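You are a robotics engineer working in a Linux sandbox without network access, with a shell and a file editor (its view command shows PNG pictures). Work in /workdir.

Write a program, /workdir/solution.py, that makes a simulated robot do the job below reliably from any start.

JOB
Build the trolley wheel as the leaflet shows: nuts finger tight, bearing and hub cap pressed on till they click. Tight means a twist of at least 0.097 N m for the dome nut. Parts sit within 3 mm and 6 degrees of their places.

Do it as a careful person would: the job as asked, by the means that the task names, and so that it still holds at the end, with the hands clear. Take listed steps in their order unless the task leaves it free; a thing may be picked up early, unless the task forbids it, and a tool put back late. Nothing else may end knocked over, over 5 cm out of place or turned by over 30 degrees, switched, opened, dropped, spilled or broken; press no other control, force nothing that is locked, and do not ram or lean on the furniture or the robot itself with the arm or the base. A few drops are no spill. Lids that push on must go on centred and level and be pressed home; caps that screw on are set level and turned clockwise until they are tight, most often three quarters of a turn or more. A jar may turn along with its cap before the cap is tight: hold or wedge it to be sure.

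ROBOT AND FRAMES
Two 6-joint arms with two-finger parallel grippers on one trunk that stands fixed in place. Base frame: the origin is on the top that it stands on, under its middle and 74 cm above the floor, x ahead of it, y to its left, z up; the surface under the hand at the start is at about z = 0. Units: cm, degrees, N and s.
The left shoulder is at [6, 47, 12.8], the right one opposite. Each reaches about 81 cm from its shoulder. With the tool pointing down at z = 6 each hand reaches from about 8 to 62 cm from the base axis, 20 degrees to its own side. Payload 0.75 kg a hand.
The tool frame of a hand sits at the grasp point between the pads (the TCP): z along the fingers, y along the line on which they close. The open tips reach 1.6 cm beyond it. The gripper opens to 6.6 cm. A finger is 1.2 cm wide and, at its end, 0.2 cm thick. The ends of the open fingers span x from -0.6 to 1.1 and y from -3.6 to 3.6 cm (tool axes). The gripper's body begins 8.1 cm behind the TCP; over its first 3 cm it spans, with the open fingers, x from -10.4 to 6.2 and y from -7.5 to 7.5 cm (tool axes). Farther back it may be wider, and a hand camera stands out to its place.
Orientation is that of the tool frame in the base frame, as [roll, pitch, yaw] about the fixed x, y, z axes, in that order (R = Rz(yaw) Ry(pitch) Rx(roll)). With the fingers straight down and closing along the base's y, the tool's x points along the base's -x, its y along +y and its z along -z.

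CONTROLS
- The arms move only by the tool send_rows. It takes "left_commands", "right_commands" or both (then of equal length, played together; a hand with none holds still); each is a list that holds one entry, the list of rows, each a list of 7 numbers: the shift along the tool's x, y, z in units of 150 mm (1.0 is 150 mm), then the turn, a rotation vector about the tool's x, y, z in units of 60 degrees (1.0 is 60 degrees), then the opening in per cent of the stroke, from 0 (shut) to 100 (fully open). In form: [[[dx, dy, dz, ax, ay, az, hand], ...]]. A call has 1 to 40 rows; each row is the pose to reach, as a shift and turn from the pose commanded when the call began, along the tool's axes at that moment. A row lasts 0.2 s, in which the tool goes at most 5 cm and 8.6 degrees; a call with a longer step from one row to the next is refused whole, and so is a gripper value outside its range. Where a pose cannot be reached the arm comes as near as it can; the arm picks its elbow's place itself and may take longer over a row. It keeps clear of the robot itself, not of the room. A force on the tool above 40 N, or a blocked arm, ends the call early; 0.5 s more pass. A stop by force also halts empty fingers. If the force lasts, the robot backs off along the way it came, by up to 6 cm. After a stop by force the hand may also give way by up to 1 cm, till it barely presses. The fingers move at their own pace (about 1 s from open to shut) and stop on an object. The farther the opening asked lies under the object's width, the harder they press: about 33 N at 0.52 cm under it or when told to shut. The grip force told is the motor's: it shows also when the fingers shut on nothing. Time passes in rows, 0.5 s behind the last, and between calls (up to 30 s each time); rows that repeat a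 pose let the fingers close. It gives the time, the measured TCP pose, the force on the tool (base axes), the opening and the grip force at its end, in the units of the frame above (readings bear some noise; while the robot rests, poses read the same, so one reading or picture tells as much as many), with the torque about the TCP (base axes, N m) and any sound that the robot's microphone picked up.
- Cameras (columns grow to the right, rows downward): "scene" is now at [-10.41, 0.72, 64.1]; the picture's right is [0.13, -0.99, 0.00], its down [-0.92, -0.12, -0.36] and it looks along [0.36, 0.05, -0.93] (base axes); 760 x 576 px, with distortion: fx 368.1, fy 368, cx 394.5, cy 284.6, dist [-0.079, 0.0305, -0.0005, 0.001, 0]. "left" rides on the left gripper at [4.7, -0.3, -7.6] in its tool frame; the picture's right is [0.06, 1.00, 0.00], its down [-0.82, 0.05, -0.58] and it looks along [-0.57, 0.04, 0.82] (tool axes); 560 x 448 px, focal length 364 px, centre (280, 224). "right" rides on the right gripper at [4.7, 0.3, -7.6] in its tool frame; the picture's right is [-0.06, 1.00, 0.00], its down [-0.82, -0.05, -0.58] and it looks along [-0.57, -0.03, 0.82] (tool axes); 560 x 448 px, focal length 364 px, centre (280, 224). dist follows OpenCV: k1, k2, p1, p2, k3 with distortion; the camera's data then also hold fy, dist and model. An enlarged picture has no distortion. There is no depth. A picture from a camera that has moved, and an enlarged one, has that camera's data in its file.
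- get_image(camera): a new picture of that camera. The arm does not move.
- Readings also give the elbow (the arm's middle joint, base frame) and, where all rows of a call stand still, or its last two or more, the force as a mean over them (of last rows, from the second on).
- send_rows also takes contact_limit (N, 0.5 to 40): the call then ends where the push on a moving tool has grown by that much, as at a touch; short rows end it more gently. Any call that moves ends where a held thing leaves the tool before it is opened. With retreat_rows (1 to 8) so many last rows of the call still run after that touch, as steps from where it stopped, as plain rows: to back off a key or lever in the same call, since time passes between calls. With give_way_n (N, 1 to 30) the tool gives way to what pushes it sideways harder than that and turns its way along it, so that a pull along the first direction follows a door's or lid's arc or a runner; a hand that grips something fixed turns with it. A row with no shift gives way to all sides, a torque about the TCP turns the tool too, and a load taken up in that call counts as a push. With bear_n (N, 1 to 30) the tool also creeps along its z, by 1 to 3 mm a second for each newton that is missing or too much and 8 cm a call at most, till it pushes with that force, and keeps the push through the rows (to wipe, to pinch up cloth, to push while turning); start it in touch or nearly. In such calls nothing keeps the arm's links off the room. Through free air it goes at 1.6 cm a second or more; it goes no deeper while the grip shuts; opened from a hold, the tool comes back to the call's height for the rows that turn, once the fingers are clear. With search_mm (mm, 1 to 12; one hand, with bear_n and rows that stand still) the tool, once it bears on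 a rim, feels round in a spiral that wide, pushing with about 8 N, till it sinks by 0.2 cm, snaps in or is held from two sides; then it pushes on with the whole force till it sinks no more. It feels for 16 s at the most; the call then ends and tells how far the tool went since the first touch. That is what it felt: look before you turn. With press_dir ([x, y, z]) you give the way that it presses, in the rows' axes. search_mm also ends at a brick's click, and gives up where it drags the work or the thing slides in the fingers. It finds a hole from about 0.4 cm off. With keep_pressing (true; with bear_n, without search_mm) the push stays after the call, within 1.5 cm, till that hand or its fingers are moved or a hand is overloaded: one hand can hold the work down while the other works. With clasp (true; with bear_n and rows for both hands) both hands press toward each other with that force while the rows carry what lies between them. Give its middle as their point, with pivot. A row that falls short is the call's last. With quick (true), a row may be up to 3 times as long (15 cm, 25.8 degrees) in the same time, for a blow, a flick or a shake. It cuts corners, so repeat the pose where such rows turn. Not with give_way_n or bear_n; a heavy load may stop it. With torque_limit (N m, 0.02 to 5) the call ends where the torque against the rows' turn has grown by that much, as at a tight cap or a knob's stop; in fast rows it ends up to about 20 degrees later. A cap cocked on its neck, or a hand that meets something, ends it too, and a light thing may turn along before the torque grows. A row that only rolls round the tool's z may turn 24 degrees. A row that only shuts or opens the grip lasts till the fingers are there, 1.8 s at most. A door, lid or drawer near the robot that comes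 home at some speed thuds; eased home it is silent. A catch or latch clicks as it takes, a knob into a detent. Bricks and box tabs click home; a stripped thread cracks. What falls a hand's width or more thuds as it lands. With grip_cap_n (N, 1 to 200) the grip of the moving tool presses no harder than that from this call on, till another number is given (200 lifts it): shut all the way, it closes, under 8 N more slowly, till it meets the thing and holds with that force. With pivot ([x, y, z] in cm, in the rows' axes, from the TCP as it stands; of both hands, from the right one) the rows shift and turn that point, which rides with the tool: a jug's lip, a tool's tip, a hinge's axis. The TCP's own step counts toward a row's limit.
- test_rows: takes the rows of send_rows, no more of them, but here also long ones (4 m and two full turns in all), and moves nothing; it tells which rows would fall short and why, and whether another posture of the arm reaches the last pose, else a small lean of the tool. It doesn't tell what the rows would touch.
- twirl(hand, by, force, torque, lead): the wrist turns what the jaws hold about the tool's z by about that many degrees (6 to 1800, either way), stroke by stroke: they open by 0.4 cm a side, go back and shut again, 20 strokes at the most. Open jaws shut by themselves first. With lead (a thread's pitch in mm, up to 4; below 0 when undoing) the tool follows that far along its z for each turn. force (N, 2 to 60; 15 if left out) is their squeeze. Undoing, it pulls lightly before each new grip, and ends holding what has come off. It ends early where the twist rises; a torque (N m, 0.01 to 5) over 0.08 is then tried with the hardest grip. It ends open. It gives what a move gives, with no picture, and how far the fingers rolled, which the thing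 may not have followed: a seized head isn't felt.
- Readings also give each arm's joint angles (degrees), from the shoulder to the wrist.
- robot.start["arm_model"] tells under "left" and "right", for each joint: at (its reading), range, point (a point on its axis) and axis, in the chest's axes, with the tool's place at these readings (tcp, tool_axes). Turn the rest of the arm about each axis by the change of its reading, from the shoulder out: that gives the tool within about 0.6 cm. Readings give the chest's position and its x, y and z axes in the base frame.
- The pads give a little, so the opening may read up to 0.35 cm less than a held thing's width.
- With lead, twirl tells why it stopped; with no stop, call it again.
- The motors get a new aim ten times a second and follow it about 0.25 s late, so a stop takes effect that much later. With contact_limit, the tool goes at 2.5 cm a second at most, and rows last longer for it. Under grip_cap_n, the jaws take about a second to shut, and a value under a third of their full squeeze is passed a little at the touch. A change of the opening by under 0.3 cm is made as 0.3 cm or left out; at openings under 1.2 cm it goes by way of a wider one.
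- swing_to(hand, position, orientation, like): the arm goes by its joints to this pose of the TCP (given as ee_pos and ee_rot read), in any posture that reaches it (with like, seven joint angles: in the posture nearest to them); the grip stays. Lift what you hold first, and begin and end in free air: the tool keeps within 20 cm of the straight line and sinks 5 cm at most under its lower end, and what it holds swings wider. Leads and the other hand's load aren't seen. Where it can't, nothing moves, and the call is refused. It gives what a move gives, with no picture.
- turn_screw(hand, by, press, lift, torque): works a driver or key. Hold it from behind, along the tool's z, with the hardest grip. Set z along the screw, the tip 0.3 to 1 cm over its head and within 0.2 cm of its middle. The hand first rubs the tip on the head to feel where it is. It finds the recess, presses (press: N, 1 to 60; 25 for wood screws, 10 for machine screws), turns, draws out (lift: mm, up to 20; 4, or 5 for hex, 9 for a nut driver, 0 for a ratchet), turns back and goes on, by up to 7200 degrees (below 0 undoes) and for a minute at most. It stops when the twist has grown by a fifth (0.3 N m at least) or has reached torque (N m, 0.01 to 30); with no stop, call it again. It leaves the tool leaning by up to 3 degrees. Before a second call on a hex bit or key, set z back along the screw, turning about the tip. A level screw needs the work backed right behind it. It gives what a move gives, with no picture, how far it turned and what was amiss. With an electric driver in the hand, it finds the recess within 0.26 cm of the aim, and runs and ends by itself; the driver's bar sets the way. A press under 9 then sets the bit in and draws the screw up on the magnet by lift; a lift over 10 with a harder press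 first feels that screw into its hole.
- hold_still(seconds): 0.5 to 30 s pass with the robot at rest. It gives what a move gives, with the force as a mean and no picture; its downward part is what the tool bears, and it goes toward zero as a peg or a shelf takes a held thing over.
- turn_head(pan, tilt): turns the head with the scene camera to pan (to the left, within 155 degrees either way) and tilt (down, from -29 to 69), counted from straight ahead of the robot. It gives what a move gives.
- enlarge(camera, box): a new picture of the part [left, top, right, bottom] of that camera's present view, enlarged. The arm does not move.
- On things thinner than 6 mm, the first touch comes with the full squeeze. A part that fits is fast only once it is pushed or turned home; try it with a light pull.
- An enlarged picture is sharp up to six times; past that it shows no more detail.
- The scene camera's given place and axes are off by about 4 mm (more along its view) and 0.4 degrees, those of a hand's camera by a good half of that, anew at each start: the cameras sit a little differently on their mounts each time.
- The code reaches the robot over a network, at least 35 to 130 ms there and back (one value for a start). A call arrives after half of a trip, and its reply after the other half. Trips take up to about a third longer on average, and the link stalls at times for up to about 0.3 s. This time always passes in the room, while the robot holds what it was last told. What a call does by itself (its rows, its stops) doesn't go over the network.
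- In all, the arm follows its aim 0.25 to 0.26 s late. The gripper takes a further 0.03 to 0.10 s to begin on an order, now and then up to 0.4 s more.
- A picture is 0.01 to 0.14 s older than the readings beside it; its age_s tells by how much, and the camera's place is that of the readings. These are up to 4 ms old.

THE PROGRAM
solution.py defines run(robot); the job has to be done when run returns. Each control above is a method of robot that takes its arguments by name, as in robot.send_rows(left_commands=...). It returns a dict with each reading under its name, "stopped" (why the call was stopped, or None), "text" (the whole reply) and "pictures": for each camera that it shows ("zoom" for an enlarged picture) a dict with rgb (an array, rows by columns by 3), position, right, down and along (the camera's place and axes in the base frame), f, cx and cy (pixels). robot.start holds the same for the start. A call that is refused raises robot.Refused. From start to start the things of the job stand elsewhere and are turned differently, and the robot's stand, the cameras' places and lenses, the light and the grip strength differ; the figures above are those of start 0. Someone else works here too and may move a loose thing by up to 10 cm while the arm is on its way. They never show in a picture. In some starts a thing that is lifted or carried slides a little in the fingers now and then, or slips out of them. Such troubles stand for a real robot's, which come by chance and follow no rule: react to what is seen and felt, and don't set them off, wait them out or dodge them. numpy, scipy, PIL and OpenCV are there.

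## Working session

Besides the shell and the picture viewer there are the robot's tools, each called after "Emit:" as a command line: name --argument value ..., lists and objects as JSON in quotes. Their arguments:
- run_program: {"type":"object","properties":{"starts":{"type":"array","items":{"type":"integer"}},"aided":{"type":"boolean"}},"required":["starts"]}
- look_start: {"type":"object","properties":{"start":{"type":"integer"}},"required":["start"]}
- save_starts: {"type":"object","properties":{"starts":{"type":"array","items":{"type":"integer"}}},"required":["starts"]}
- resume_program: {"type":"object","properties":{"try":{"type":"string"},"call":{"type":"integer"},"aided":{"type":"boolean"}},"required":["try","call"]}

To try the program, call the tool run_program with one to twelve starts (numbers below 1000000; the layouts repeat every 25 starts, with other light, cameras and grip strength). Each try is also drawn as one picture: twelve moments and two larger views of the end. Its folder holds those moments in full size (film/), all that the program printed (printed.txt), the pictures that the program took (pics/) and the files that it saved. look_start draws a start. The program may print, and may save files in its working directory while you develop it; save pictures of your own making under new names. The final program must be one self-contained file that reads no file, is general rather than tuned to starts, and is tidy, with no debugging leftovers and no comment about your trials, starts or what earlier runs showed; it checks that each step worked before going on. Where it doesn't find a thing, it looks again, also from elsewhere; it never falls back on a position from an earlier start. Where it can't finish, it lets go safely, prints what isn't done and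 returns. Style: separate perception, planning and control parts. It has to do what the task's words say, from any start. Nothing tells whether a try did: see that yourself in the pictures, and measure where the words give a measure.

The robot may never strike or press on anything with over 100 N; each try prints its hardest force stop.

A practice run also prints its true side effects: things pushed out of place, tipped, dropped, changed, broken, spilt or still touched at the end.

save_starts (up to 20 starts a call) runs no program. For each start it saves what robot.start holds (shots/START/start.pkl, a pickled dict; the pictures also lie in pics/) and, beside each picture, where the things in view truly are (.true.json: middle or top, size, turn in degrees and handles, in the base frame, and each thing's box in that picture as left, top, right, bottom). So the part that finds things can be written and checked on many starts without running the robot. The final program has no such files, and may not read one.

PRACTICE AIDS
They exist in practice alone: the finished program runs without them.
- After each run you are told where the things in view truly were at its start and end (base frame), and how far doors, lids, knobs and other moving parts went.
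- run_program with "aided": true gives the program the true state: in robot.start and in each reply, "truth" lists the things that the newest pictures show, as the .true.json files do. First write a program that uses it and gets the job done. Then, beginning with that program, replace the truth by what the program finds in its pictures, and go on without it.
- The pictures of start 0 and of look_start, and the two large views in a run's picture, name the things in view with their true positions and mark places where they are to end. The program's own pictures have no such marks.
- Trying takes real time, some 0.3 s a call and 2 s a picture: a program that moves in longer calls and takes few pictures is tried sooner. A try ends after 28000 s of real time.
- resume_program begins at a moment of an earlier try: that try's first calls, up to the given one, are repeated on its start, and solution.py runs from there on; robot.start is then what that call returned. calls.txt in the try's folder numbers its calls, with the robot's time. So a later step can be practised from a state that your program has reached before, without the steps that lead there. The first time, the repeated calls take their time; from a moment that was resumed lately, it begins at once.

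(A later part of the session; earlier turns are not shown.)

```bash
cd /workdir && cat src/k_build.py
```

```text
# ======================================================================================
# Planning: the steps of the leaflet
# ======================================================================================
PITCH = 0.125                                  # of the studs' thread
THREAD_START = 5.87                            # where a nut's underside rests before it is turned
RUN_PRESS, TIGHT_PRESS = 6.0, 12.0             # keep the hand on the nut, and the wheel from turning along
TIGHT_STEP = 12.0
TIGHT_LAG = 0.75                               # degrees that the wrist gives under 0.15 N m
NUT_OPENING = 2.0
FINGERTIPS = np.array([PAD, 0, TIP])
HUB_FACINGS = [(0, facing) for facing in range(45, 360, 90)]
PRESS_OPENINGS = {TUBE: 0.9, BEARING: 1.5, CAP: 2.2}
ATTEMPTS = 4


def sits_right(part, tolerance):
    """Whether a pose, taken from a part's seat, is centred, low and level."""
    return part is not None and max(np.linalg.norm(part[:2, 3]), part[2, 3]) < tolerance and tilt_of(part) < 3


class Builder(Bench):
    def build(self):
        """Takes the leaflet's steps in order, as far as they succeed."""
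        steps = [("finding the parts", self.prepare), ("the studded half", self.make_room), ("the tyre", self.fit_tyre),
                 ("the outer half", self.fit_outer_half), ("the dome nuts", self.fit_nut),
                 ("the spacer tube", self.fit_tube), ("the bearing", lambda: self.fit_pressed(BEARING)),
                 ("the hub cap", lambda: self.fit_pressed(CAP))]
        try:
            while steps:
                note("=====", steps[0][0])
                self.attempt(steps[0][1])
                if steps[0][1] != self.fit_nut or sum(self.nuts.values()) == len(STUD_PLACES):
                    steps.pop(0)
            print("The wheel is built.")
        except Failure as failure:
            print("Stopped: %s. Not done: %s." % (failure, ", ".join(name for name, _ in steps)))
        try:
            self.attempt(self.clear_hands)
        except Failure as failure:
            print("The hands could not be parked: %s." % failure)

    def attempt(self, step):
        """Runs a step; after a failure it clears the hands and starts the step afresh."""
        self.shunned, failure = [], None
        for _ in range(ATTEMPTS):
            self.tried = []
            try:
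                if failure:
                    self.clear_hands()
                if isinstance(failure, WheelLost):
                    self.find_wheel()
                return step()
            except (Failure, self.robot.Refused) as error:
                note("FAILURE", error)
                failure = error
                self.shunned += self.tried[-1:]
        raise Failure(failure)

    def prepare(self):
        self.find_wheel()
        for arm in sorted(self.arms, key=lambda arm: arm.reach(self.wheel[:3, 3])):
            self.calibrate(arm)
        self.survey()

    def make_room(self):
        """Shifts the studded half a little if the tyre would meet the mast or a loose part."""
        here, posts = self.wheel[:3, 3] * [1, 1, 0], self.obstacles(self.wheel[:3, 3])
        shifts = [distance * direction(angle) for distance in (0, 1.5, 2.5, 3.5) for angle in range(0, 360, 15)]
        shift = min(shifts, key=lambda shift: np.linalg.norm(shift)
                    + 5 * max(0.0, 11.0 - clearance((here + shift)[None], posts)))
        if np.linalg.norm(shift) > 0:
            arm = self.arm_for(here)
            self.look_over_wheel(arm)
            self.grab(arm, STUDDED, self.wheel)
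            self.wheel = pose(shift) @ self.wheel
            self.set_down(self.wheel[:3, 3], 0.0)

    # ---- the large parts, guided by the other hand's camera ----
    def watch(self, eye):
        """Places a hand so that it sees the wheel from the side, clear of the other hand."""
        target = apply(self.wheel, 4 * UP)
        views = [((38 - distance) / 4 + (pitch + 20) / 20, eye.viewpoint(target, eye.bearing(target), distance, pitch, angle))
                 for distance in (38, 34, 30) for pitch, angle in ((-20, 27), (-5, 40))]
        eye.travel(self.choose(eye, views, FULL_OPENING, 20)[0], 20, opening=FULL_OPENING)

    def carry_watched(self, hover, offset, tolerance):
        """Brings the load to `hover` above the table, centred on the wheel and turned by `offset` and some
        quarter turns against it. Gives the tool's pose for that."""
        load = self.load
        arm, kind, eye = load.arm, load.kind, self.other(load.arm)
        self.watch(eye)
        self.sight_wheel(eye)
        goal = self.wheel[:3, 3] + hover * UP
        options = [(0, standing(goal + 2 * UP, yaw_of(self.wheel) + offset + yaw) @ inverse(load.held)) for yaw in range(0, 360, 90)]
        tool, = self.choose(arm, options, 0, carry_height(kind), leaving=goal)
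        arm.travel(tool, carry_height(kind))
        expected, spread = load.pose, 3.0
        for _ in range(5):
            fit = locate(eye.look_at(apply(expected, 2.5 * UP), kind.radius + spread), kind, expected, spread, 8.0)
            if fit is None or not arm.holds(kind.width):
                raise Failure("the %s does not show in the hand" % kind.name)
            expected, spread = standing(goal, nearest_yaw(yaw_of(self.wheel), yaw_of(fit.pose), kind.symmetry)), 1.0
            miss = difference(expected, fit.pose)
            tool = pose(load.pose[:3, 3] + miss[:3], turn(miss[3:]) @ load.pose[:3, :3]) @ inverse(load.held)
            note("watched", miss[:3], np.degrees(miss[3:]))
            if np.linalg.norm(miss[:2]) < tolerance and abs(miss[2]) < 0.4 and np.linalg.norm(miss[3:]) < tolerance / 4:
                break
            arm.settle(tool, tolerance, 1.0, 3)
        return tool

    def seating_of(self, kind, eye):
        """A large part's pose in the wheel's frame, as seen by the hand that has measured the wheel from there."""
        fit = locate(eye.look_at(apply(self.wheel, 2.5 * UP), kind.radius + 1.0), kind, self.wheel, 1.0, 8.0)
        note("seated", kind.name, fit and (inverse(self.wheel) @ fit.pose)[:3, 2:].T, [(t["centre"], t["tilt"]) for t in self.robot.truth or [] if "rim" in t["name"] or "tyre" in t["name"]])
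        return None if fit is None else inverse(self.wheel) @ fit.pose

    def press_down(self, spot):
        """Bears down with the shut fingertips on a `spot` in the wheel's frame."""
        arm = self.arm_for(apply(self.wheel, spot))
        self.look_over_wheel(arm)
        point = apply(self.wheel, spot)
        options = [(0, pointing_down(point, arm.bearing(point) + twist) @ pose(-FINGERTIPS)) for twist in range(-90, 91, 30)]
        tool, = self.choose(arm, options, 0, 12, 1.5, self.wheel[:3, 3])
        arm.travel(raised(tool, 1.5), 12, opening=0)
        arm.move(tool, 0.4, free=False)
        for force in (8, 12, 16, 16, 16):
            arm.bear(tool, force)
        arm.bear(tool)
        arm.lift(5.0, free=False)
        self.park(arm)

    def lay_tyre(self):
        load = self.fetch(TYRE)
        arm = load.arm
        seat = raised(self.carry_watched(6.0, 45 - heading(inverse(load.held)[:3, 3]), 0.15), -5.55)
        arm.move(seat, 0.4, free=False)
        note("tyre down", difference(arm.tool, seat))
        if arm.tool[2, 3] - seat[2, 3] > 1.5:
            raise Failure("the tyre does not go down over the studded half")
        self.stage, self.loose[TYRE] = TYRED, 0
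        self.release(7.0)

    def fit_tyre(self):
        if self.loose[TYRE]:
            self.lay_tyre()
        for _ in range(3):
            eye = self.witness
            self.park(self.other(eye))
            self.watch(eye)
            self.sight_wheel(eye)
            tyre = self.seating_of(TYRE, eye)
            if sits_right(tyre, 0.6):
                return
            if tyre is None or np.linalg.norm(tyre[:2, 3]) > 1.5:
                break
            self.press_down(apply(tyre, TYRE_WALL * direction(heading(-tyre[:3, 2])) + TYRE.height * UP))
        self.stage, self.loose[TYRE], self.spots[TYRE] = STUDDED, 1, [self.wheel[:3, 3].copy()]
        raise Failure("the tyre does not sit right")

    def fit_outer_half(self):
        arm = self.fetch(OUTER).arm
        seat = raised(self.carry_watched(STUD_TOP + 0.5, 0, 0.06), RIM_FACE - STUD_TOP - 0.5)
        for height in (2.6, 1.0, 0.0):
            arm.move(raised(seat, height), 0.25, free=False)
            note("outer down", height, difference(arm.tool, raised(seat, height)), arm.reply[arm.side + "_force"])
            if arm.tool[2, 3] - seat[2, 3] > height + 0.25:
                arm.seek(6, 0.3)
                note("searched", difference(arm.tool, seat))
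                break
        if arm.tool[2, 3] - seat[2, 3] > 0.6:
            raise Failure("the outer half does not go down over the studs")
        self.load = None
        arm.grip(OUTER.width + 1.0)
        arm.back_off(4)
        self.park(arm)
        if not sits_right(self.seating_of(JOINED, self.other(arm)), 0.45):
            self.spots[OUTER] = [apply(self.wheel, (RIM_FACE + 0.5) * UP)]
            raise Failure("the outer half does not sit right")
        self.stage, self.loose[OUTER], self.witness = JOINED, 0, arm

    # ---- the small parts, guided by the carrying hand's camera ----
    def check_load(self):
        """Measures how a small part sits in the fingers. One that has slid far has to be gripped anew."""
        load = self.load
        if load is None:
            return
        arm, expected = load.arm, load.arm.tool @ load.gripped
        fit = locate_held(arm.look_at(apply(expected, load.kind.height / 2 * UP), 2.6), load.kind, expected)
        if fit is None or not arm.holds(load.kind.width):
            raise Failure("the %s does not show in the fingers" % load.kind.name)
        load.held = inverse(arm.tool) @ fit.pose
        slide = difference(load.held, load.gripped)
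        if np.linalg.norm(slide[:3]) > (0.25 if load.kind is NUT else 0.45) or np.linalg.norm(slide[3:]) > np.radians(4):
            raise Failure("the %s has slid in the fingers" % load.kind.name)

    def measure_wheel_closely(self, arm):
        """Refines the wheel's pose from what shows of it beside the fingers."""
        picture = self.wheel_picture(arm, apply(self.wheel, FLANGE_TOP * UP), 7)
        fit = refine(picture, JOINED, self.wheel)
        if fit is None:
            raise WheelLost("the wheel does not show beside the fingers")
        self.wheel = upright(fit.pose, STUD_TOP)

    def hover(self, arm, spot, facings, tolerance, point=None, opening=0):
        """Brings the load's underside, or else a `point` of the tool, to a `spot` in the wheel's frame. `facings`
        are (cost, facing), also in the wheel's frame. Gives the tool's pose."""

        def tool_for(facing):
            return self.wheel @ pointing_down(spot, facing) @ pose(-(self.load.held[:3, 3] if point is None else point))

        options = [(cost, tool_for(facing), facing) for cost, facing in facings]
        height = options[0][1][2, 3] - spot[2] + CARRY
        _, facing = self.choose(arm, options, max(opening, 2.0), height, 0, self.wheel[:3, 3])
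        view = arm.viewpoint(apply(self.wheel, FLANGE_TOP * UP), yaw_of(self.wheel) + facing, 20, angle=18)
        arm.travel(raised(view, max(0.0, height - view[2, 3])), height, opening=opening)
        self.check_load()
        self.sight_wheel(arm)
        if self.moved:
            raise Failure("the wheel has been moved")
        arm.travel(raised(tool_for(facing), 1.5), 0)
        for allowed in tolerance + 0.015 * np.arange(7):
            arm.settle(tool_for(facing), 0.7 * allowed, 1.2, 3)
            self.measure_wheel_closely(arm)
            self.check_load()
            miss = difference(tool_for(facing), arm.tool)
            note("hover miss", miss[:3], np.degrees(miss[3:]), self.load and true_miss(self.robot, self.load.kind, spot))
            if np.linalg.norm(miss[:2]) < allowed:
                return tool_for(facing)
        raise Failure("the %s hand does not come to rest over the wheel" % arm.side)

    def bring_over(self, kind, spot, facings, tolerance=0.07):
        """Fetches a small part and holds it at a `spot` in the wheel's frame. Gives the arm and the tool's pose."""
        arm = self.fetch(kind).arm
        return arm, self.hover(arm, spot, facings, tolerance)

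    def find_on_wheel(self, kind, seat, most):
        """The pose, from its `seat` in the wheel's frame, of a small part that stands up to `most` over it.
        None if it shows there from no side."""
        arm, middle = self.witness, seat + (TOPS[kind][1] + most / 2) * UP
        self.park(self.other(arm))
        for twist in (0, 60, -60):
            self.view(arm, apply(self.wheel, middle), 17, twist, 12, 30)
            self.sight_wheel(arm)
            part = locate_over_seat(arm.look_at(apply(self.wheel, middle), 2.5), kind, self.wheel @ pose(seat), most)
            if part is not None:
                return inverse(self.wheel @ pose(seat)) @ part
        return None

    def nut_height(self, stud):
        """How far the nut on a stud stands over the flange; None if there is none."""
        nut = self.find_on_wheel(NUT, STUD_PLACES[stud] + FLANGE_TOP * UP, 0.8)
        return None if nut is None else nut[2, 3]

    def count_nuts(self):
        """Finds which studs carry a nut, if the wheel has been moved, and so maybe turned, before all are tight."""
        if self.moved and self.nuts and sum(self.nuts.values()) < len(STUD_PLACES):
            studs = [stud for stud in range(len(STUD_PLACES)) if self.nut_height(stud) is not None]
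            if len(studs) > len(self.nuts):
                raise Failure("the nuts on the wheel cannot be made out")
            self.nuts = dict.fromkeys(studs, all(self.nuts.values()))
            self.loose[NUT] = len(STUD_PLACES) - len(studs)
        self.moved = False

    def roll_window(self, arm):
        """The range of the hand's roll, in degrees, over which it can turn where it is."""
        ends = []
        for way in (-1, 1):
            for end in way * np.arange(152, -150, -30):
                path = [arm.tool @ pose(rotation=turn_z(angle - arm.rolled)) for angle in np.linspace(arm.rolled, end, 30)]
                if crowding(path[-1], 0, MAST_POSTS) < 1.5 and arm.can_follow(path, arm.opening):
                    break
            ends.append(float(end))
        if ends[1] - ends[0] < 120:
            raise Failure("the hand has no room to turn the nut")
        return ends

    def regrip(self, arm, anchor, low, height):
        """Opens, turns back by as many flats as there is room for, and shuts on a nut that stands `height` over
        the flange. Gives the wrist's lag when it turns freely."""
        arm.bear(anchor)
        arm.grip(NUT_OPENING)
        lag = arm.roll(anchor, -60 * ((arm.rolled - low + 2) // 60), 20)
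        for _ in range(3):
            miss = arm.tool[2, 3] - TIP - (self.wheel[2, 3] + FLANGE_TOP + height + 0.35)
            note("regrip", miss, difference(arm.tool, anchor)[:2], lag)
            if abs(miss) < 0.17:
                break
            arm.settle(raised(arm.over(anchor), -miss), 0.06, 0.8, 2)
        arm.grip(0)
        if not arm.holds(NUT.width):
            raise Failure("the nut is not between the fingers")
        return lag

    def run_down(self, arm, anchor, window, height):
        """Turns a nut down by `height`, stroke by stroke."""
        while height > 0.005:
            if window[1] - arm.rolled < 30:
                self.regrip(arm, anchor, window[0], height)
            stroke = min(window[1] - arm.rolled, 360 * height / PITCH)
            arm.roll(anchor, stroke, 20, RUN_PRESS)
            height -= PITCH * stroke / 360
            note("stroke", round(stroke), height, arm.tool[2, 3] - TIP - self.wheel[2, 3] - FLANGE_TOP, arm.width, true_nut(self.robot, anchor))

    def tighten(self, arm, anchor, window, most):
        """Turns a nut on in short steps, by `most` degrees at most, till it resists: till its corners start to
        prise the fingers apart, which takes about 0.2 N m, or the wrist keeps lagging."""
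        for step in range(int(most / TIGHT_STEP)):
            tips = arm.tool[2, 3] - TIP - self.wheel[2, 3] - FLANGE_TOP
            if step == 0 or window[1] - arm.rolled < TIGHT_STEP or tips < 0.03:
                free_lag = max(0.35, self.regrip(arm, anchor, window[0], 0.0))
                narrowest, strained = arm.width, 0
            lag = arm.roll(anchor, TIGHT_STEP, 6, TIGHT_PRESS)
            narrowest, strained = min(narrowest, arm.width), strained + 1 if lag > free_lag + TIGHT_LAG else 0
            note("step", lag, tips, arm.width, arm.reply[arm.side + "_grip_force"], true_nut(self.robot, anchor))
            if arm.width > narrowest + 0.015 or strained == 3:
                return
        raise Failure("the nut does not get tight")

    def start_nut(self, stud, facings):
        """Sets a nut on a stud. Gives the arm, the tool's pose on the stud's axis and how far the nut turns down freely."""
        arm, tool = self.bring_over(NUT, STUD_PLACES[stud] + (THREAD_START + 0.45) * UP, facings)
        tool = raised(tool, -0.55)
        arm.move(tool, 0.15, free=False)
        note("nut down", difference(arm.tool, tool), arm.rolled, true_nut(self.robot, tool))
        tool = tool @ pose(self.load.held[:3, 3] * [1, 1, 0])
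        self.load, self.nuts[stud] = None, False
        self.loose[NUT] -= 1
        return arm, tool, THREAD_START - FLANGE_TOP

    def resume_nut(self, stud, facings):
        """Takes hold of a nut that is on a stud already. Gives the same as start_nut."""
        arm, height = self.witness, self.nut_height(stud)
        if height is None:
            del self.nuts[stud]
            self.loose[NUT] += 1
            raise Failure("the nut has come off its stud")
        spot = STUD_PLACES[stud] + (FLANGE_TOP + max(height, 0) + NUT.tips + 1.8) * UP
        tool = raised(self.hover(arm, spot, facings, 0.1, TIP * UP, NUT_OPENING), -1.75)
        arm.move(tool, 0.3, free=False)
        arm.grip(0)
        if not arm.holds(NUT.width):
            raise Failure("the nut is not between the fingers")
        return arm, tool, height - 0.15

    def fit_nut(self):
        """Tightens a nut that is not yet tight, or else puts on the next one, crosswise."""
        if not self.nuts:
            self.look_over_wheel(self.witness)
        self.count_nuts()
        stud = min((stud for stud in (0, 2, 1, 3) if not self.nuts.get(stud)), key=lambda stud: stud not in self.nuts)
        facings = [(abs(aside) / 90, 90 * stud + aside) for aside in range(-180, 180, 15)]
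        resumed = stud in self.nuts
        arm, tool, height = (self.resume_nut if resumed else self.start_nut)(stud, facings)
        window = self.roll_window(arm)
        self.run_down(arm, tool, window, height)
        self.tighten(arm, tool, window, 900 if resumed else 300)
        arm.bear(tool)
        arm.grip(NUT_OPENING)
        arm.lift(3.0, free=False)
        height = self.nut_height(stud)
        note(true_nut(self.robot, tool))
        if height is None or height > 0.25:
            raise Failure("the nut is not down on the flange")
        self.nuts[stud] = True

    def press_home(self, kind, part):
        """Presses a part on the hub down with both fingertips, ever harder till it clicks. Of a cocked one, a
        finger meets the high side first."""
        arm, top = self.witness, SEATS[kind] + part[2, 3] + kind.height
        spot = max(top + np.linalg.norm(part[:2, 2]), BOSS_TOP) + 0.4
        facings = [(abs(direction(facing) @ part[:3, 2]) * 20, facing) for _, facing in HUB_FACINGS]
        tool = self.hover(arm, spot * UP, facings, 0.12, FINGERTIPS, PRESS_OPENINGS[kind])
        arm.lift(top - spot - 0.1, 0.3, free=False)
        force, arm.clicked = 6.0, False
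        while force < (24 if kind is TUBE else 50) and not arm.clicked:
            before = arm.tool[2, 3]
            reply = arm.bear(tool, force)
            note("press", force, arm.tool[2, 3] - TIP - self.wheel[2, 3], reply[arm.side + "_force"], true_miss(self.robot, kind, UP * 0))
            force += 10 if reply["stopped"] else 1 if before - arm.tool[2, 3] > 0.15 else 4
        arm.bear(tool)
        arm.lift(3.0, free=False)

    def find_on_hub(self, kind):
        part = self.find_on_wheel(kind, SEATS[kind] * UP, 2.5 if kind is TUBE else 1.2)
        note(true_miss(self.robot, kind, UP * 0))
        if part is None:
            self.loose[kind] = 1
            raise Failure("the %s is not on the hub" % kind.name)
        return part

    def insert_tube(self):
        arm, tool = self.bring_over(TUBE, (POCKET_FLOOR + 0.35) * UP, HUB_FACINGS)
        for depth in (1.0, POCKET_FLOOR + 0.35 + TUBE.tips - BOSS_TOP - 0.25):
            arm.move(raised(tool, -depth), 0.2, free=False)
            note("tube down", difference(arm.tool, raised(tool, -depth)), true_miss(self.robot, TUBE, UP * 0))
            if arm.tool[2, 3] - tool[2, 3] + depth > 0.35:
                arm.seek(5, 0.3)
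                break
        if arm.tool[2, 3] - tool[2, 3] > -1.0:
            raise Failure("the spacer tube does not go into the hub")
        self.load, self.loose[TUBE] = None, 0
        arm.grip(TUBE.width + 0.9)
        arm.back_off(3)

    def fit_tube(self):
        self.count_nuts()
        if self.loose[TUBE]:
            self.insert_tube()
        tube = self.find_on_hub(TUBE)
        if tube[2, 3] > 0.3:
            self.press_home(TUBE, tube)
            if self.find_on_hub(TUBE)[2, 3] > 0.4:
                raise Failure("the spacer tube is not down in the hub")

    def set_on_hub(self, kind):
        """Sets the bearing or the cap on the hub and starts it in with a light push."""
        arm, tool = self.bring_over(kind, (BOSS_TOP + 0.3) * UP, HUB_FACINGS, 0.12 if kind is CAP else 0.07)
        arm.clicked = False
        arm.move(raised(tool, -0.6), 0.15, free=False)
        note("set on", difference(arm.tool, tool), true_miss(self.robot, kind, UP * 0))
        for force in (4, 8):
            arm.bear(tool, force)
            note("started", difference(arm.tool, tool), true_miss(self.robot, kind, UP * 0))
        arm.bear(tool)
        self.loose[kind] = 0
        self.release(3.0)

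    def fit_pressed(self, kind):
        self.count_nuts()
        if self.loose[kind]:
            self.set_on_hub(kind)
        part = self.find_on_hub(kind)
        for _ in range(2):
            if part[2, 3] > 0.2 or not self.witness.clicked:
                self.press_home(kind, part)
                part = self.find_on_hub(kind)
        if part[2, 3] > 0.2 or tilt_of(part) > 4:
            raise Failure("the %s is not down on its seat" % kind.name)
        if not self.witness.clicked:
            print("The %s is down on its seat, but no click was heard." % kind.name)


def run(robot):
    Builder(robot).build()
```

```bash
cd /workdir && cat src/a_base.py src/g_arm.py src/h_room.py
```

```text
"""Builds the trolley wheel: tyre, outer rim half, four dome nuts, spacer tube, bearing, hub cap.

Lengths are in cm. A pose is a 4 x 4 matrix. The file has four parts: geometry, perception,
control and planning.
"""
import re

import cv2
import numpy as np
from scipy.spatial.transform import Rotation

# ======================================================================================
# Geometry
# ======================================================================================
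UP = np.array([0.0, 0.0, 1.0])


def pose(position=(0, 0, 0), rotation=None):
    result = np.eye(4)
    result[:3, 3] = position
    if rotation is not None:
        result[:3, :3] = rotation
    return result


def turn(rotvec):
    return Rotation.from_rotvec(rotvec).as_matrix()


def turn_z(degrees):
    return turn([0, 0, np.radians(degrees)])


def turn_y(degrees):
    return turn([0, np.radians(degrees), 0])


def rotvec_of(rotation):
    return Rotation.from_matrix(rotation).as_rotvec()


def inverse(frame):
    return pose(-frame[:3, :3].T @ frame[:3, 3], frame[:3, :3].T)


def apply(frame, points):
    return np.asarray(points, float) @ frame[:3, :3].T + frame[:3, 3]


def nudge(step):
    """The pose for a small step: a shift followed by a rotation vector in radians."""
    return pose(step[:3], turn(step[3:]))


def difference(goal, now):
    """The shift and rotation vector from one pose to another, in the axes they are given in."""
    return np.r_[goal[:3, 3] - now[:3, 3], rotvec_of(goal[:3, :3] @ now[:3, :3].T)]


def raised(frame, height):
    return pose([0, 0, height]) @ frame


def heading(vector):
    return float(np.degrees(np.arctan2(vector[1], vector[0])))


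def direction(degrees):
    return np.array([np.cos(np.radians(degrees)), np.sin(np.radians(degrees)), 0.0])


def wrap(angle, period=360.0):
    return (angle + period / 2) % period - period / 2


def yaw_of(frame):
    return heading(frame[:3, 0])


def tilt_of(frame):
    return float(np.degrees(np.arccos(min(1.0, abs(frame[2, 2])))))


def flat_distance(a, b):
    return float(np.hypot(a[0] - b[0], a[1] - b[1]))


def standing(position, yaw=0.0):
    """The pose of a part that stands upright."""
    return pose(position, turn_z(yaw))


def pointing_down(position, facing, pitch=0.0):
    """The pose of a tool with its fingers down and its camera looking towards `facing`."""
    return pose(position, turn_z(facing) @ turn_y(pitch) @ np.diag([-1.0, 1.0, -1.0]))


def facing_of(tool):
    return heading(tool[:3, 1]) - 90.0


def spokes(count):
    angle = (np.arange(count) + 0.5) * 2 * np.pi / count
    return np.c_[np.cos(angle), np.sin(angle), np.zeros(count)]


def along_rays(points, eye, height):
    """Where the rays from `eye` through the points pass a height."""
    share = (height - eye[2]) / np.minimum(points[..., 2:] - eye[2], -1.0)
    return eye + (points - eye) * share


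def clearance(points, posts):
    """How far points stay outside upright cylinders (x, y, radius, bottom, top); below zero is inside one."""
    x, y, radius, bottom, top = np.array(posts, float).T[:, :, None]
    aside = np.hypot(points[:, 0] - x, points[:, 1] - y) - radius
    return float(np.maximum(aside, np.maximum(points[:, 2] - top, bottom - points[:, 2])).min())


# ======================================================================================
# Control: moving an arm whose joints are soft and stick
# ======================================================================================
FULL_OPENING = 6.6
TIP = 1.58                    # the fingertips lie this far beyond the tool's origin
MAST = np.array([-4.0, 0.0])  # where the mast passes the height of a travelling gripper
MAST_ROOM, BASE_ROOM = 17.0, 20.0
JOINT_STIFFNESS = np.array([4.0, 5.5])  # of shoulder and elbow, in N m per degree


class Failure(Exception):
    """A step that could not be done."""


class WheelLost(Failure):
    """The wheel has to be found anew."""


def take_picture(robot, camera, box=None):
    if box is None:
        return Picture(robot.get_image(camera=camera)["pictures"][camera])
    return Picture(robot.enlarge(camera=camera, box=box)["pictures"]["zoom"])


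def straight(start, goal, pace):
    """Poses on the straight way to `goal`, at most `pace` cm and 6 degrees apart."""
    step = difference(goal, start)
    count = int(np.ceil(max(np.linalg.norm(step[:3]) / pace, np.degrees(np.linalg.norm(step[3:])) / 6, 0.5)))
    return [pose(start[:3, 3] + step[:3] * k / count, turn(step[3:] * k / count) @ start[:3, :3])
            for k in range(1, count + 1)]


def away_from(position, centre, room):
    away = position[:2] - centre[:2]
    return np.r_[centre[:2] + away * max(1.0, room / np.linalg.norm(away)), position[2]]


def through(corners, pace):
    path = []
    for before, after in zip(corners, corners[1:]):
        if np.abs(difference(after, before)).max() > 1e-3:
            path += straight(before, after, pace)
    return path or corners[-1:]


class Arm:
    """One arm. Its goals are true poses of the tool; it turns them into commands that allow for the
    calibration and for how far each joint trails its command in either direction."""

    def __init__(self, robot, side):
        start = robot.start
        self.robot, self.side = robot, side
        self.chain = Chain(start["arm_model"][side], pose(start["chest position"], np.transpose(start["chest axes"])))
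        self.shoulder = self.chain.points[1]
        self.clockwise = np.sign(self.chain.axes[5] @ self.chain.tool[:3, 2])
        self.lens = Picture(start["pictures"][side])
        self.told_mount = inverse(self.chain.tool) @ self.lens.camera
        self.calibration = Calibration(self.chain, self.told_mount)
        self.camera_fitted = False
        self.extra_trail = {1: np.zeros(6), -1: np.zeros(6)}
        self.opening = FULL_OPENING
        self.aim = None           # the commanded joint angles; None when the robot has changed them
        self.clicked = False      # whether a click was heard since this was last cleared
        self.read(start)

    # ---- readings ----
    def read(self, reply):
        self.reply = reply
        self.width = reply[self.side + "_width"]
        self.clicked |= bool(re.search("heard.*(snap|click)", reply["text"]))
        joints = np.radians(reply[self.side + "_joint angles"])[self.chain.used]
        rotation = Rotation.from_euler("xyz", reply[self.side + "_ee_rot"], degrees=True).as_matrix()
        angles = self.chain.solve(pose(reply[self.side + "_ee_pos"], rotation), joints)
        self.angles = joints if angles is None else angles
        return reply

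    @property
    def tool(self):
        return self.calibration.tool(self.angles)

    @property
    def rolled(self):
        """How far the last joint is turned, in degrees, clockwise as seen along the fingers."""
        return self.clockwise * float(np.degrees(self.angles[5]))

    def bearing(self, position):
        return heading(np.asarray(position)[:2] - self.shoulder[:2])

    def reach(self, position):
        return flat_distance(position, self.shoulder)

    def fit_camera(self):
        """Finds how the camera sits on the hand, from a picture of the open fingers."""
        fit = fit_fingers(take_picture(self.robot, self.side), self.told_mount, self.width)
        note("fingers", self.side, fit.share, difference(inverse(fit.place), self.told_mount))
        if fit.share > 0.75:
            self.calibration.given_mount, self.camera_fitted = inverse(fit.place), True

    def look(self, box=None):
        """A picture from the hand's camera, or a box of it enlarged, with its true pose and the fingers masked."""
        if not self.camera_fitted and self.width > FULL_OPENING - 0.2:
            self.fit_camera()
        picture = take_picture(self.robot, self.side, box)
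        angles = self.chain.solve(picture.camera @ inverse(self.told_mount), self.angles)
        self.angles = self.angles if angles is None else angles
        picture.camera = self.tool @ self.calibration.mount()
        hide_fingers(picture, self.calibration.mount(), self.width)
        return picture

    def look_at(self, point, radius):
        self.lens.camera = self.tool @ self.calibration.mount()
        return self.look(self.lens.box_round(point, radius))

    def viewpoint(self, target, facing, distance, pitch=0.0, angle=20.0):
        """The tool's pose from which the camera has `target` at a distance, `angle` degrees off the fingers."""
        rotation = pointing_down((0, 0, 0), facing, pitch)[:3, :3]
        return pose(target - rotation @ (self.told_mount[:3, 3] + distance * turn_y(-angle) @ UP), rotation)

    # ---- commands ----
    def trail(self, angles, way):
        """How far each joint's command must lead it while it turns in the direction `way`."""
        reach = self.reach(self.chain.forward(angles)[:3, 3])
        usual = ([0.2, 0.6 - 0.017 * reach, 0.1, 0.1, 0.1, 0.2] if way > 0 else
                 [-0.2, -0.05 * reach, -0.65, -0.1, -0.22, -0.2])
        return np.radians(usual) + self.extra_trail[way]

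    def lead(self, force=None):
        """How far the command must lead each joint for the hand to bear down with a force. With none, it is
        the middle of the joints' play, where the hand stays and presses on nothing."""
        lead = (self.trail(self.angles, 1) + self.trail(self.angles, -1)) / 2
        if force is not None:
            torques = -self.chain.jacobian(self.angles)[2, 1:3] * force / 100
            lead[1:3] = self.trail(self.angles, 1)[1:3] + np.radians(torques / JOINT_STIFFNESS)
        return lead

    def rows(self, aims, opening):
        """Rows that lead through the given commanded joint angles."""
        start = self.chain.forward(self.aim)
        poses = [self.chain.forward(aim) for aim in aims]
        return [self.row(inverse(start) @ each, opening) for each in poses]

    @staticmethod
    def row(step, opening):
        return [*map(float, step[:3, 3] / 15), *map(float, np.degrees(rotvec_of(step[:3, :3])) / 60),
                float(np.clip(100 * opening / FULL_OPENING, 0, 100))]

    def send(self, rows, **options):
        return self.read(self.robot.send_rows(**{self.side + "_commands": [rows]}, **options))

    def command(self, aims, **options):
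        """Leads the joints' command through the given angles. Gives the robot's reply."""
        reply = self.send(self.rows(aims, self.opening), **options)
        self.aim = None if "short" in reply["text"] else self.angles if reply["stopped"] else aims[-1]
        return reply

    def take_command(self):
        """Gives the arm a known command where it stands. Only for free air."""
        aim = self.angles + self.lead()
        goal = self.chain.forward(aim)
        like = np.zeros(7)
        like[self.chain.used] = np.degrees(aim)
        try:
            self.read(self.robot.swing_to(hand=self.side, position=goal[:3, 3].tolist(), like=like.tolist(),
                                          orientation=Rotation.from_matrix(goal[:3, :3]).as_euler("xyz", degrees=True).tolist()))
        except self.robot.Refused:
            self.read(self.robot.hold_still(seconds=0.5))
        self.aim = aim

    def plan(self, path):
        """The joint angles along a path of true poses, or None where one is out of reach."""
        angles, result = self.angles, []
        for goal in path:
            angles = self.calibration.angles_for(goal, angles)
            if angles is None or np.any(angles < self.chain.low + 0.05) or np.any(angles > self.chain.high - 0.05):
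                return None
            result.append(angles)
        return result

    def follow(self, path, opening=None, free=True, **options):
        """Moves through a list of true poses, one row each. `free` says that nothing is touched on
        the way, so that the move tells how far the joints trail."""
        if self.aim is None:
            self.take_command()
        self.opening = self.opening if opening is None else opening
        targets = self.plan(path)
        if targets is None:
            raise Failure("a pose is out of the %s arm's reach" % self.side)
        aims, before = [], self.angles
        lead, heading_of = self.aim - self.angles, np.zeros(6)
        for target in targets:
            step = target - before
            wanted = np.where(step > 0, self.trail(target, 1), self.trail(target, -1))
            change = (wanted - lead) * np.minimum(1, np.abs(step) / np.radians(0.08))
            lead = lead + change
            heading_of = np.where(heading_of * step > 0, heading_of + step, np.where(np.abs(step) > 2e-4, step, heading_of))
            if np.abs(change).max() > np.radians(0.5):
                aims.append(before + lead)
            aims.append(target + lead)
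            before = target
        aims = self.within_row_limits(aims) + aims[-1:]
        for first in range(0, len(aims), 20):
            reply = self.command(aims[first:first + 20], **options)
            if reply["stopped"] or self.aim is None:
                note("force", reply[self.side + "_force"], np.degrees(np.array(aims[first:first + 20]) - self.angles)[:8])
                raise Failure("the %s arm was stopped: %s" % (self.side, reply["stopped"] or "it fell short"))
        note("moved", self.side, self.tool[:3, 3], difference(self.tool, path[-1])[:3], np.degrees(self.aim - self.angles), np.degrees(heading_of))
        if free:
            for way in (1, -1):
                error = self.aim - self.angles - self.trail(self.angles, way)
                self.extra_trail[way] += 0.5 * np.clip(error, -0.02, 0.02) * (heading_of * way > np.radians(0.25))

    def within_row_limits(self, aims):
        result, before = [], self.aim
        for aim in aims:
            step = difference(self.chain.forward(aim), self.chain.forward(before))
            count = int(np.ceil(max(np.linalg.norm(step[:3]) / 4.5, np.degrees(np.linalg.norm(step[3:])) / 8, 0.5)))
            result += [before + (aim - before) * k / count for k in range(1, count + 1)]
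            before = aim
        return result

    def can_follow(self, path, opening, then=()):
        """Whether a path, and some further poses near its end, are in reach and clear of the robot itself."""
        targets = self.plan(path + list(then))
        if targets is None:
            return False
        if self.aim is None:
            self.take_command()
        picked = np.unique(np.r_[np.linspace(0, len(path) - 1, 30).round(), len(path):len(targets)].astype(int))
        try:
            reply = self.robot.test_rows(**{self.side + "_commands": [self.rows([targets[k] for k in picked], opening)]})
        except self.robot.Refused:
            return False
        return "every row is in reach" in reply["text"]

    def move(self, goal, pace=2.5, **options):
        self.follow(straight(self.tool, goal, pace), **options)

    def lift(self, height, pace=1.0, **options):
        self.move(raised(self.tool, height), pace, **options)

    def settle(self, goal, tolerance=0.06, run_up=1.5, tries=6):
        """Comes to rest at `goal`, taking a run-up from above as often as the joints stick short of it."""
        side = np.cross(UP, direction(self.bearing(goal[:3, 3])))
        start = pose(run_up * (UP + 0.25 * side - 0.2 * np.cross(side, UP))) @ goal
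        for _ in range(tries):
            self.move(start)
            self.follow(straight(start, goal, 0.5))
            miss = difference(self.tool, goal)
            if np.linalg.norm(miss[:2]) < tolerance and abs(miss[2]) < 2.5 * tolerance:
                break

    def in_the_open(self, position):
        return away_from(away_from(position, MAST, MAST_ROOM), self.shoulder, BASE_ROOM)

    def route(self, goal, height):
        """A way to `goal`: up to `height`, across, clear of the mast and the arm's base, then down."""
        start = self.tool
        if flat_distance(start[:3, 3], goal[:3, 3]) < 6 and min(start[2, 3], goal[2, 3]) > height - 6 \
                and np.linalg.norm(difference(goal, start)[3:]) < np.radians(45):
            return straight(start, goal, 2.5)
        ends = [pose(np.r_[end[:2, 3], max(end[2, 3], height)], end[:3, :3]) for end in (start, goal)]
        places = [self.in_the_open(end[:3, 3]) for end in ends]
        twists = [wrap(facing_of(end) - self.bearing(end[:3, 3])) for end in ends]
        leans = [rotvec_of(turn_z(-facing_of(end)) @ end[:3, :3] @ np.diag([-1.0, 1.0, -1.0])) for end in ends]
        count = int(np.ceil(max(np.linalg.norm(places[1] - places[0]) / 2.5, abs(twists[1] - twists[0]) / 6, 1)))
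        corners = [start, ends[0]]
        for share in np.arange(count + 1) / count:
            place, twist, lean = (first + share * (last - first) for first, last in (places, twists, leans))
            place = self.in_the_open(place)
            corners.append(pose(place, turn_z(self.bearing(place) + twist) @ turn(lean) @ np.diag([-1.0, 1.0, -1.0])))
        return through(corners + [ends[1], goal], 3.0)

    def travel(self, goal, height=15.0, **options):
        self.follow(self.route(goal, height), **options)

    # ---- fingers and forces ----
    def grip(self, opening, **options):
        """Opens or shuts the fingers where the hand is."""
        self.opening = opening
        self.send([self.row(np.eye(4), opening)] * 2, **options)

    def holds(self, width):
        return self.opening == 0 and width - 0.45 < self.width < width + 0.3

    def back_off(self, distance):
        """Draws the hand back along its fingers, whatever its command has become."""
        count = int(np.ceil(distance))
        self.send([self.row(pose(-UP * distance * k / count), self.opening) for k in range(1, count + 1)])
        self.aim = None

    def seek(self, force, width):
        """Bears down and feels round in a spiral till what it holds sinks in."""
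        self.send([self.row(np.eye(4), self.opening)] * 10, bear_n=force, search_mm=10 * width)
        self.aim = None

    def over(self, anchor):
        """The pose `anchor`, but at the hand's present height and roll."""
        return pose(np.r_[anchor[:2, 3], self.tool[2, 3]], turn_z(facing_of(self.tool) - facing_of(anchor)) @ anchor[:3, :3])

    def angles_over(self, anchor):
        angles = self.calibration.angles_for(self.over(anchor), self.angles)
        if angles is None or self.aim is None:
            raise Failure("the %s hand has lost its place" % self.side)
        return angles

    def bear(self, anchor, force=None):
        """Presses straight down over `anchor`; with no force, lets up. Gives the robot's reply."""
        goal = self.angles_over(anchor) + self.lead(force)
        aims = self.within_row_limits([(self.aim + goal) / 2, goal])
        return self.command(aims + aims[-1:] * (1 if force is None else 3))

    def roll(self, anchor, degrees, pace, force=None):
        """Turns the hand clockwise about its fingers by `pace` degrees a row, bearing down with a force or none.
        Gives how many degrees the wrist then lags behind its command."""
        start = self.angles_over(anchor) + self.lead(force)
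        start[5] = self.aim[5]
        count, stroke = int(np.ceil(abs(degrees) / pace)), np.eye(6)[5] * np.radians(degrees) * self.clockwise
        aims = self.within_row_limits([start]) + [start + stroke * k / count for k in range(1, count + 1)]
        reply = self.command(aims + aims[-1:])
        if self.aim is None or reply["stopped"]:
            raise Failure("the %s hand could not turn: %s" % (self.side, reply["stopped"] or "it fell short"))
        return abs(np.degrees(self.aim[5] - self.angles[5]))


# ======================================================================================
# Planning: room for the hand
# ======================================================================================
MAST_POSTS = [(0, 0, 6.0, 0, 5.0), (0, 0, 4.7, 0, 10.0)] + [(2 - 0.3 * z, 0, 3.8, z - 3, z + 3) for z in range(12, 45, 5)]
BASE_POSTS = [(10.5, 0, 2.0), (6.5, 0, 15.0)]


def hand_points(opening):
    """Points on the outside of the hand and on the camera's line of sight, in the tool's frame."""
    points = [(1.5, 0, -1.5), (3.0, 0, -4.5)]
    for z, back, front, thick in ((TIP, -0.2, 0.8, 0.2), (0.5, -0.5, 1.1, 0.7), (-0.6, -0.9, 1.4, 1.15),
                                  (-2.0, -1.4, 1.8, 1.8), (-4.1, -2.2, 2.3, 2.7)):
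        points += [(x, side * (opening / 2 + y), z) for x in (back, front) for y in (0, thick) for side in (-1, 1)]
    for z in (-7.6, -11.0):
        points += [(x, y, z) for x in (-3, 3) for y in (-7.5, -4, 0, 4, 7.5)]
        points += [(x, y, z) for x in (-10.4, -7, 6.2) for y in (-2, 2)]
    return np.r_[points, 4.5 * spokes(8) - 15 * UP, 4.5 * spokes(8) - 20 * UP]


def crowding(tool, opening, posts):
    """A cost for how far the hand reaches into things, or towards where the leaflet may stand."""
    points = apply(tool, hand_points(opening))
    ahead = (points[:, 0] - 33 - 0.3 * points[:, 2])[np.abs(points[:, 1]) < 37]
    return 10 * max(0.0, -clearance(points, posts)) + 0.5 * ahead.max(initial=0.0)
```

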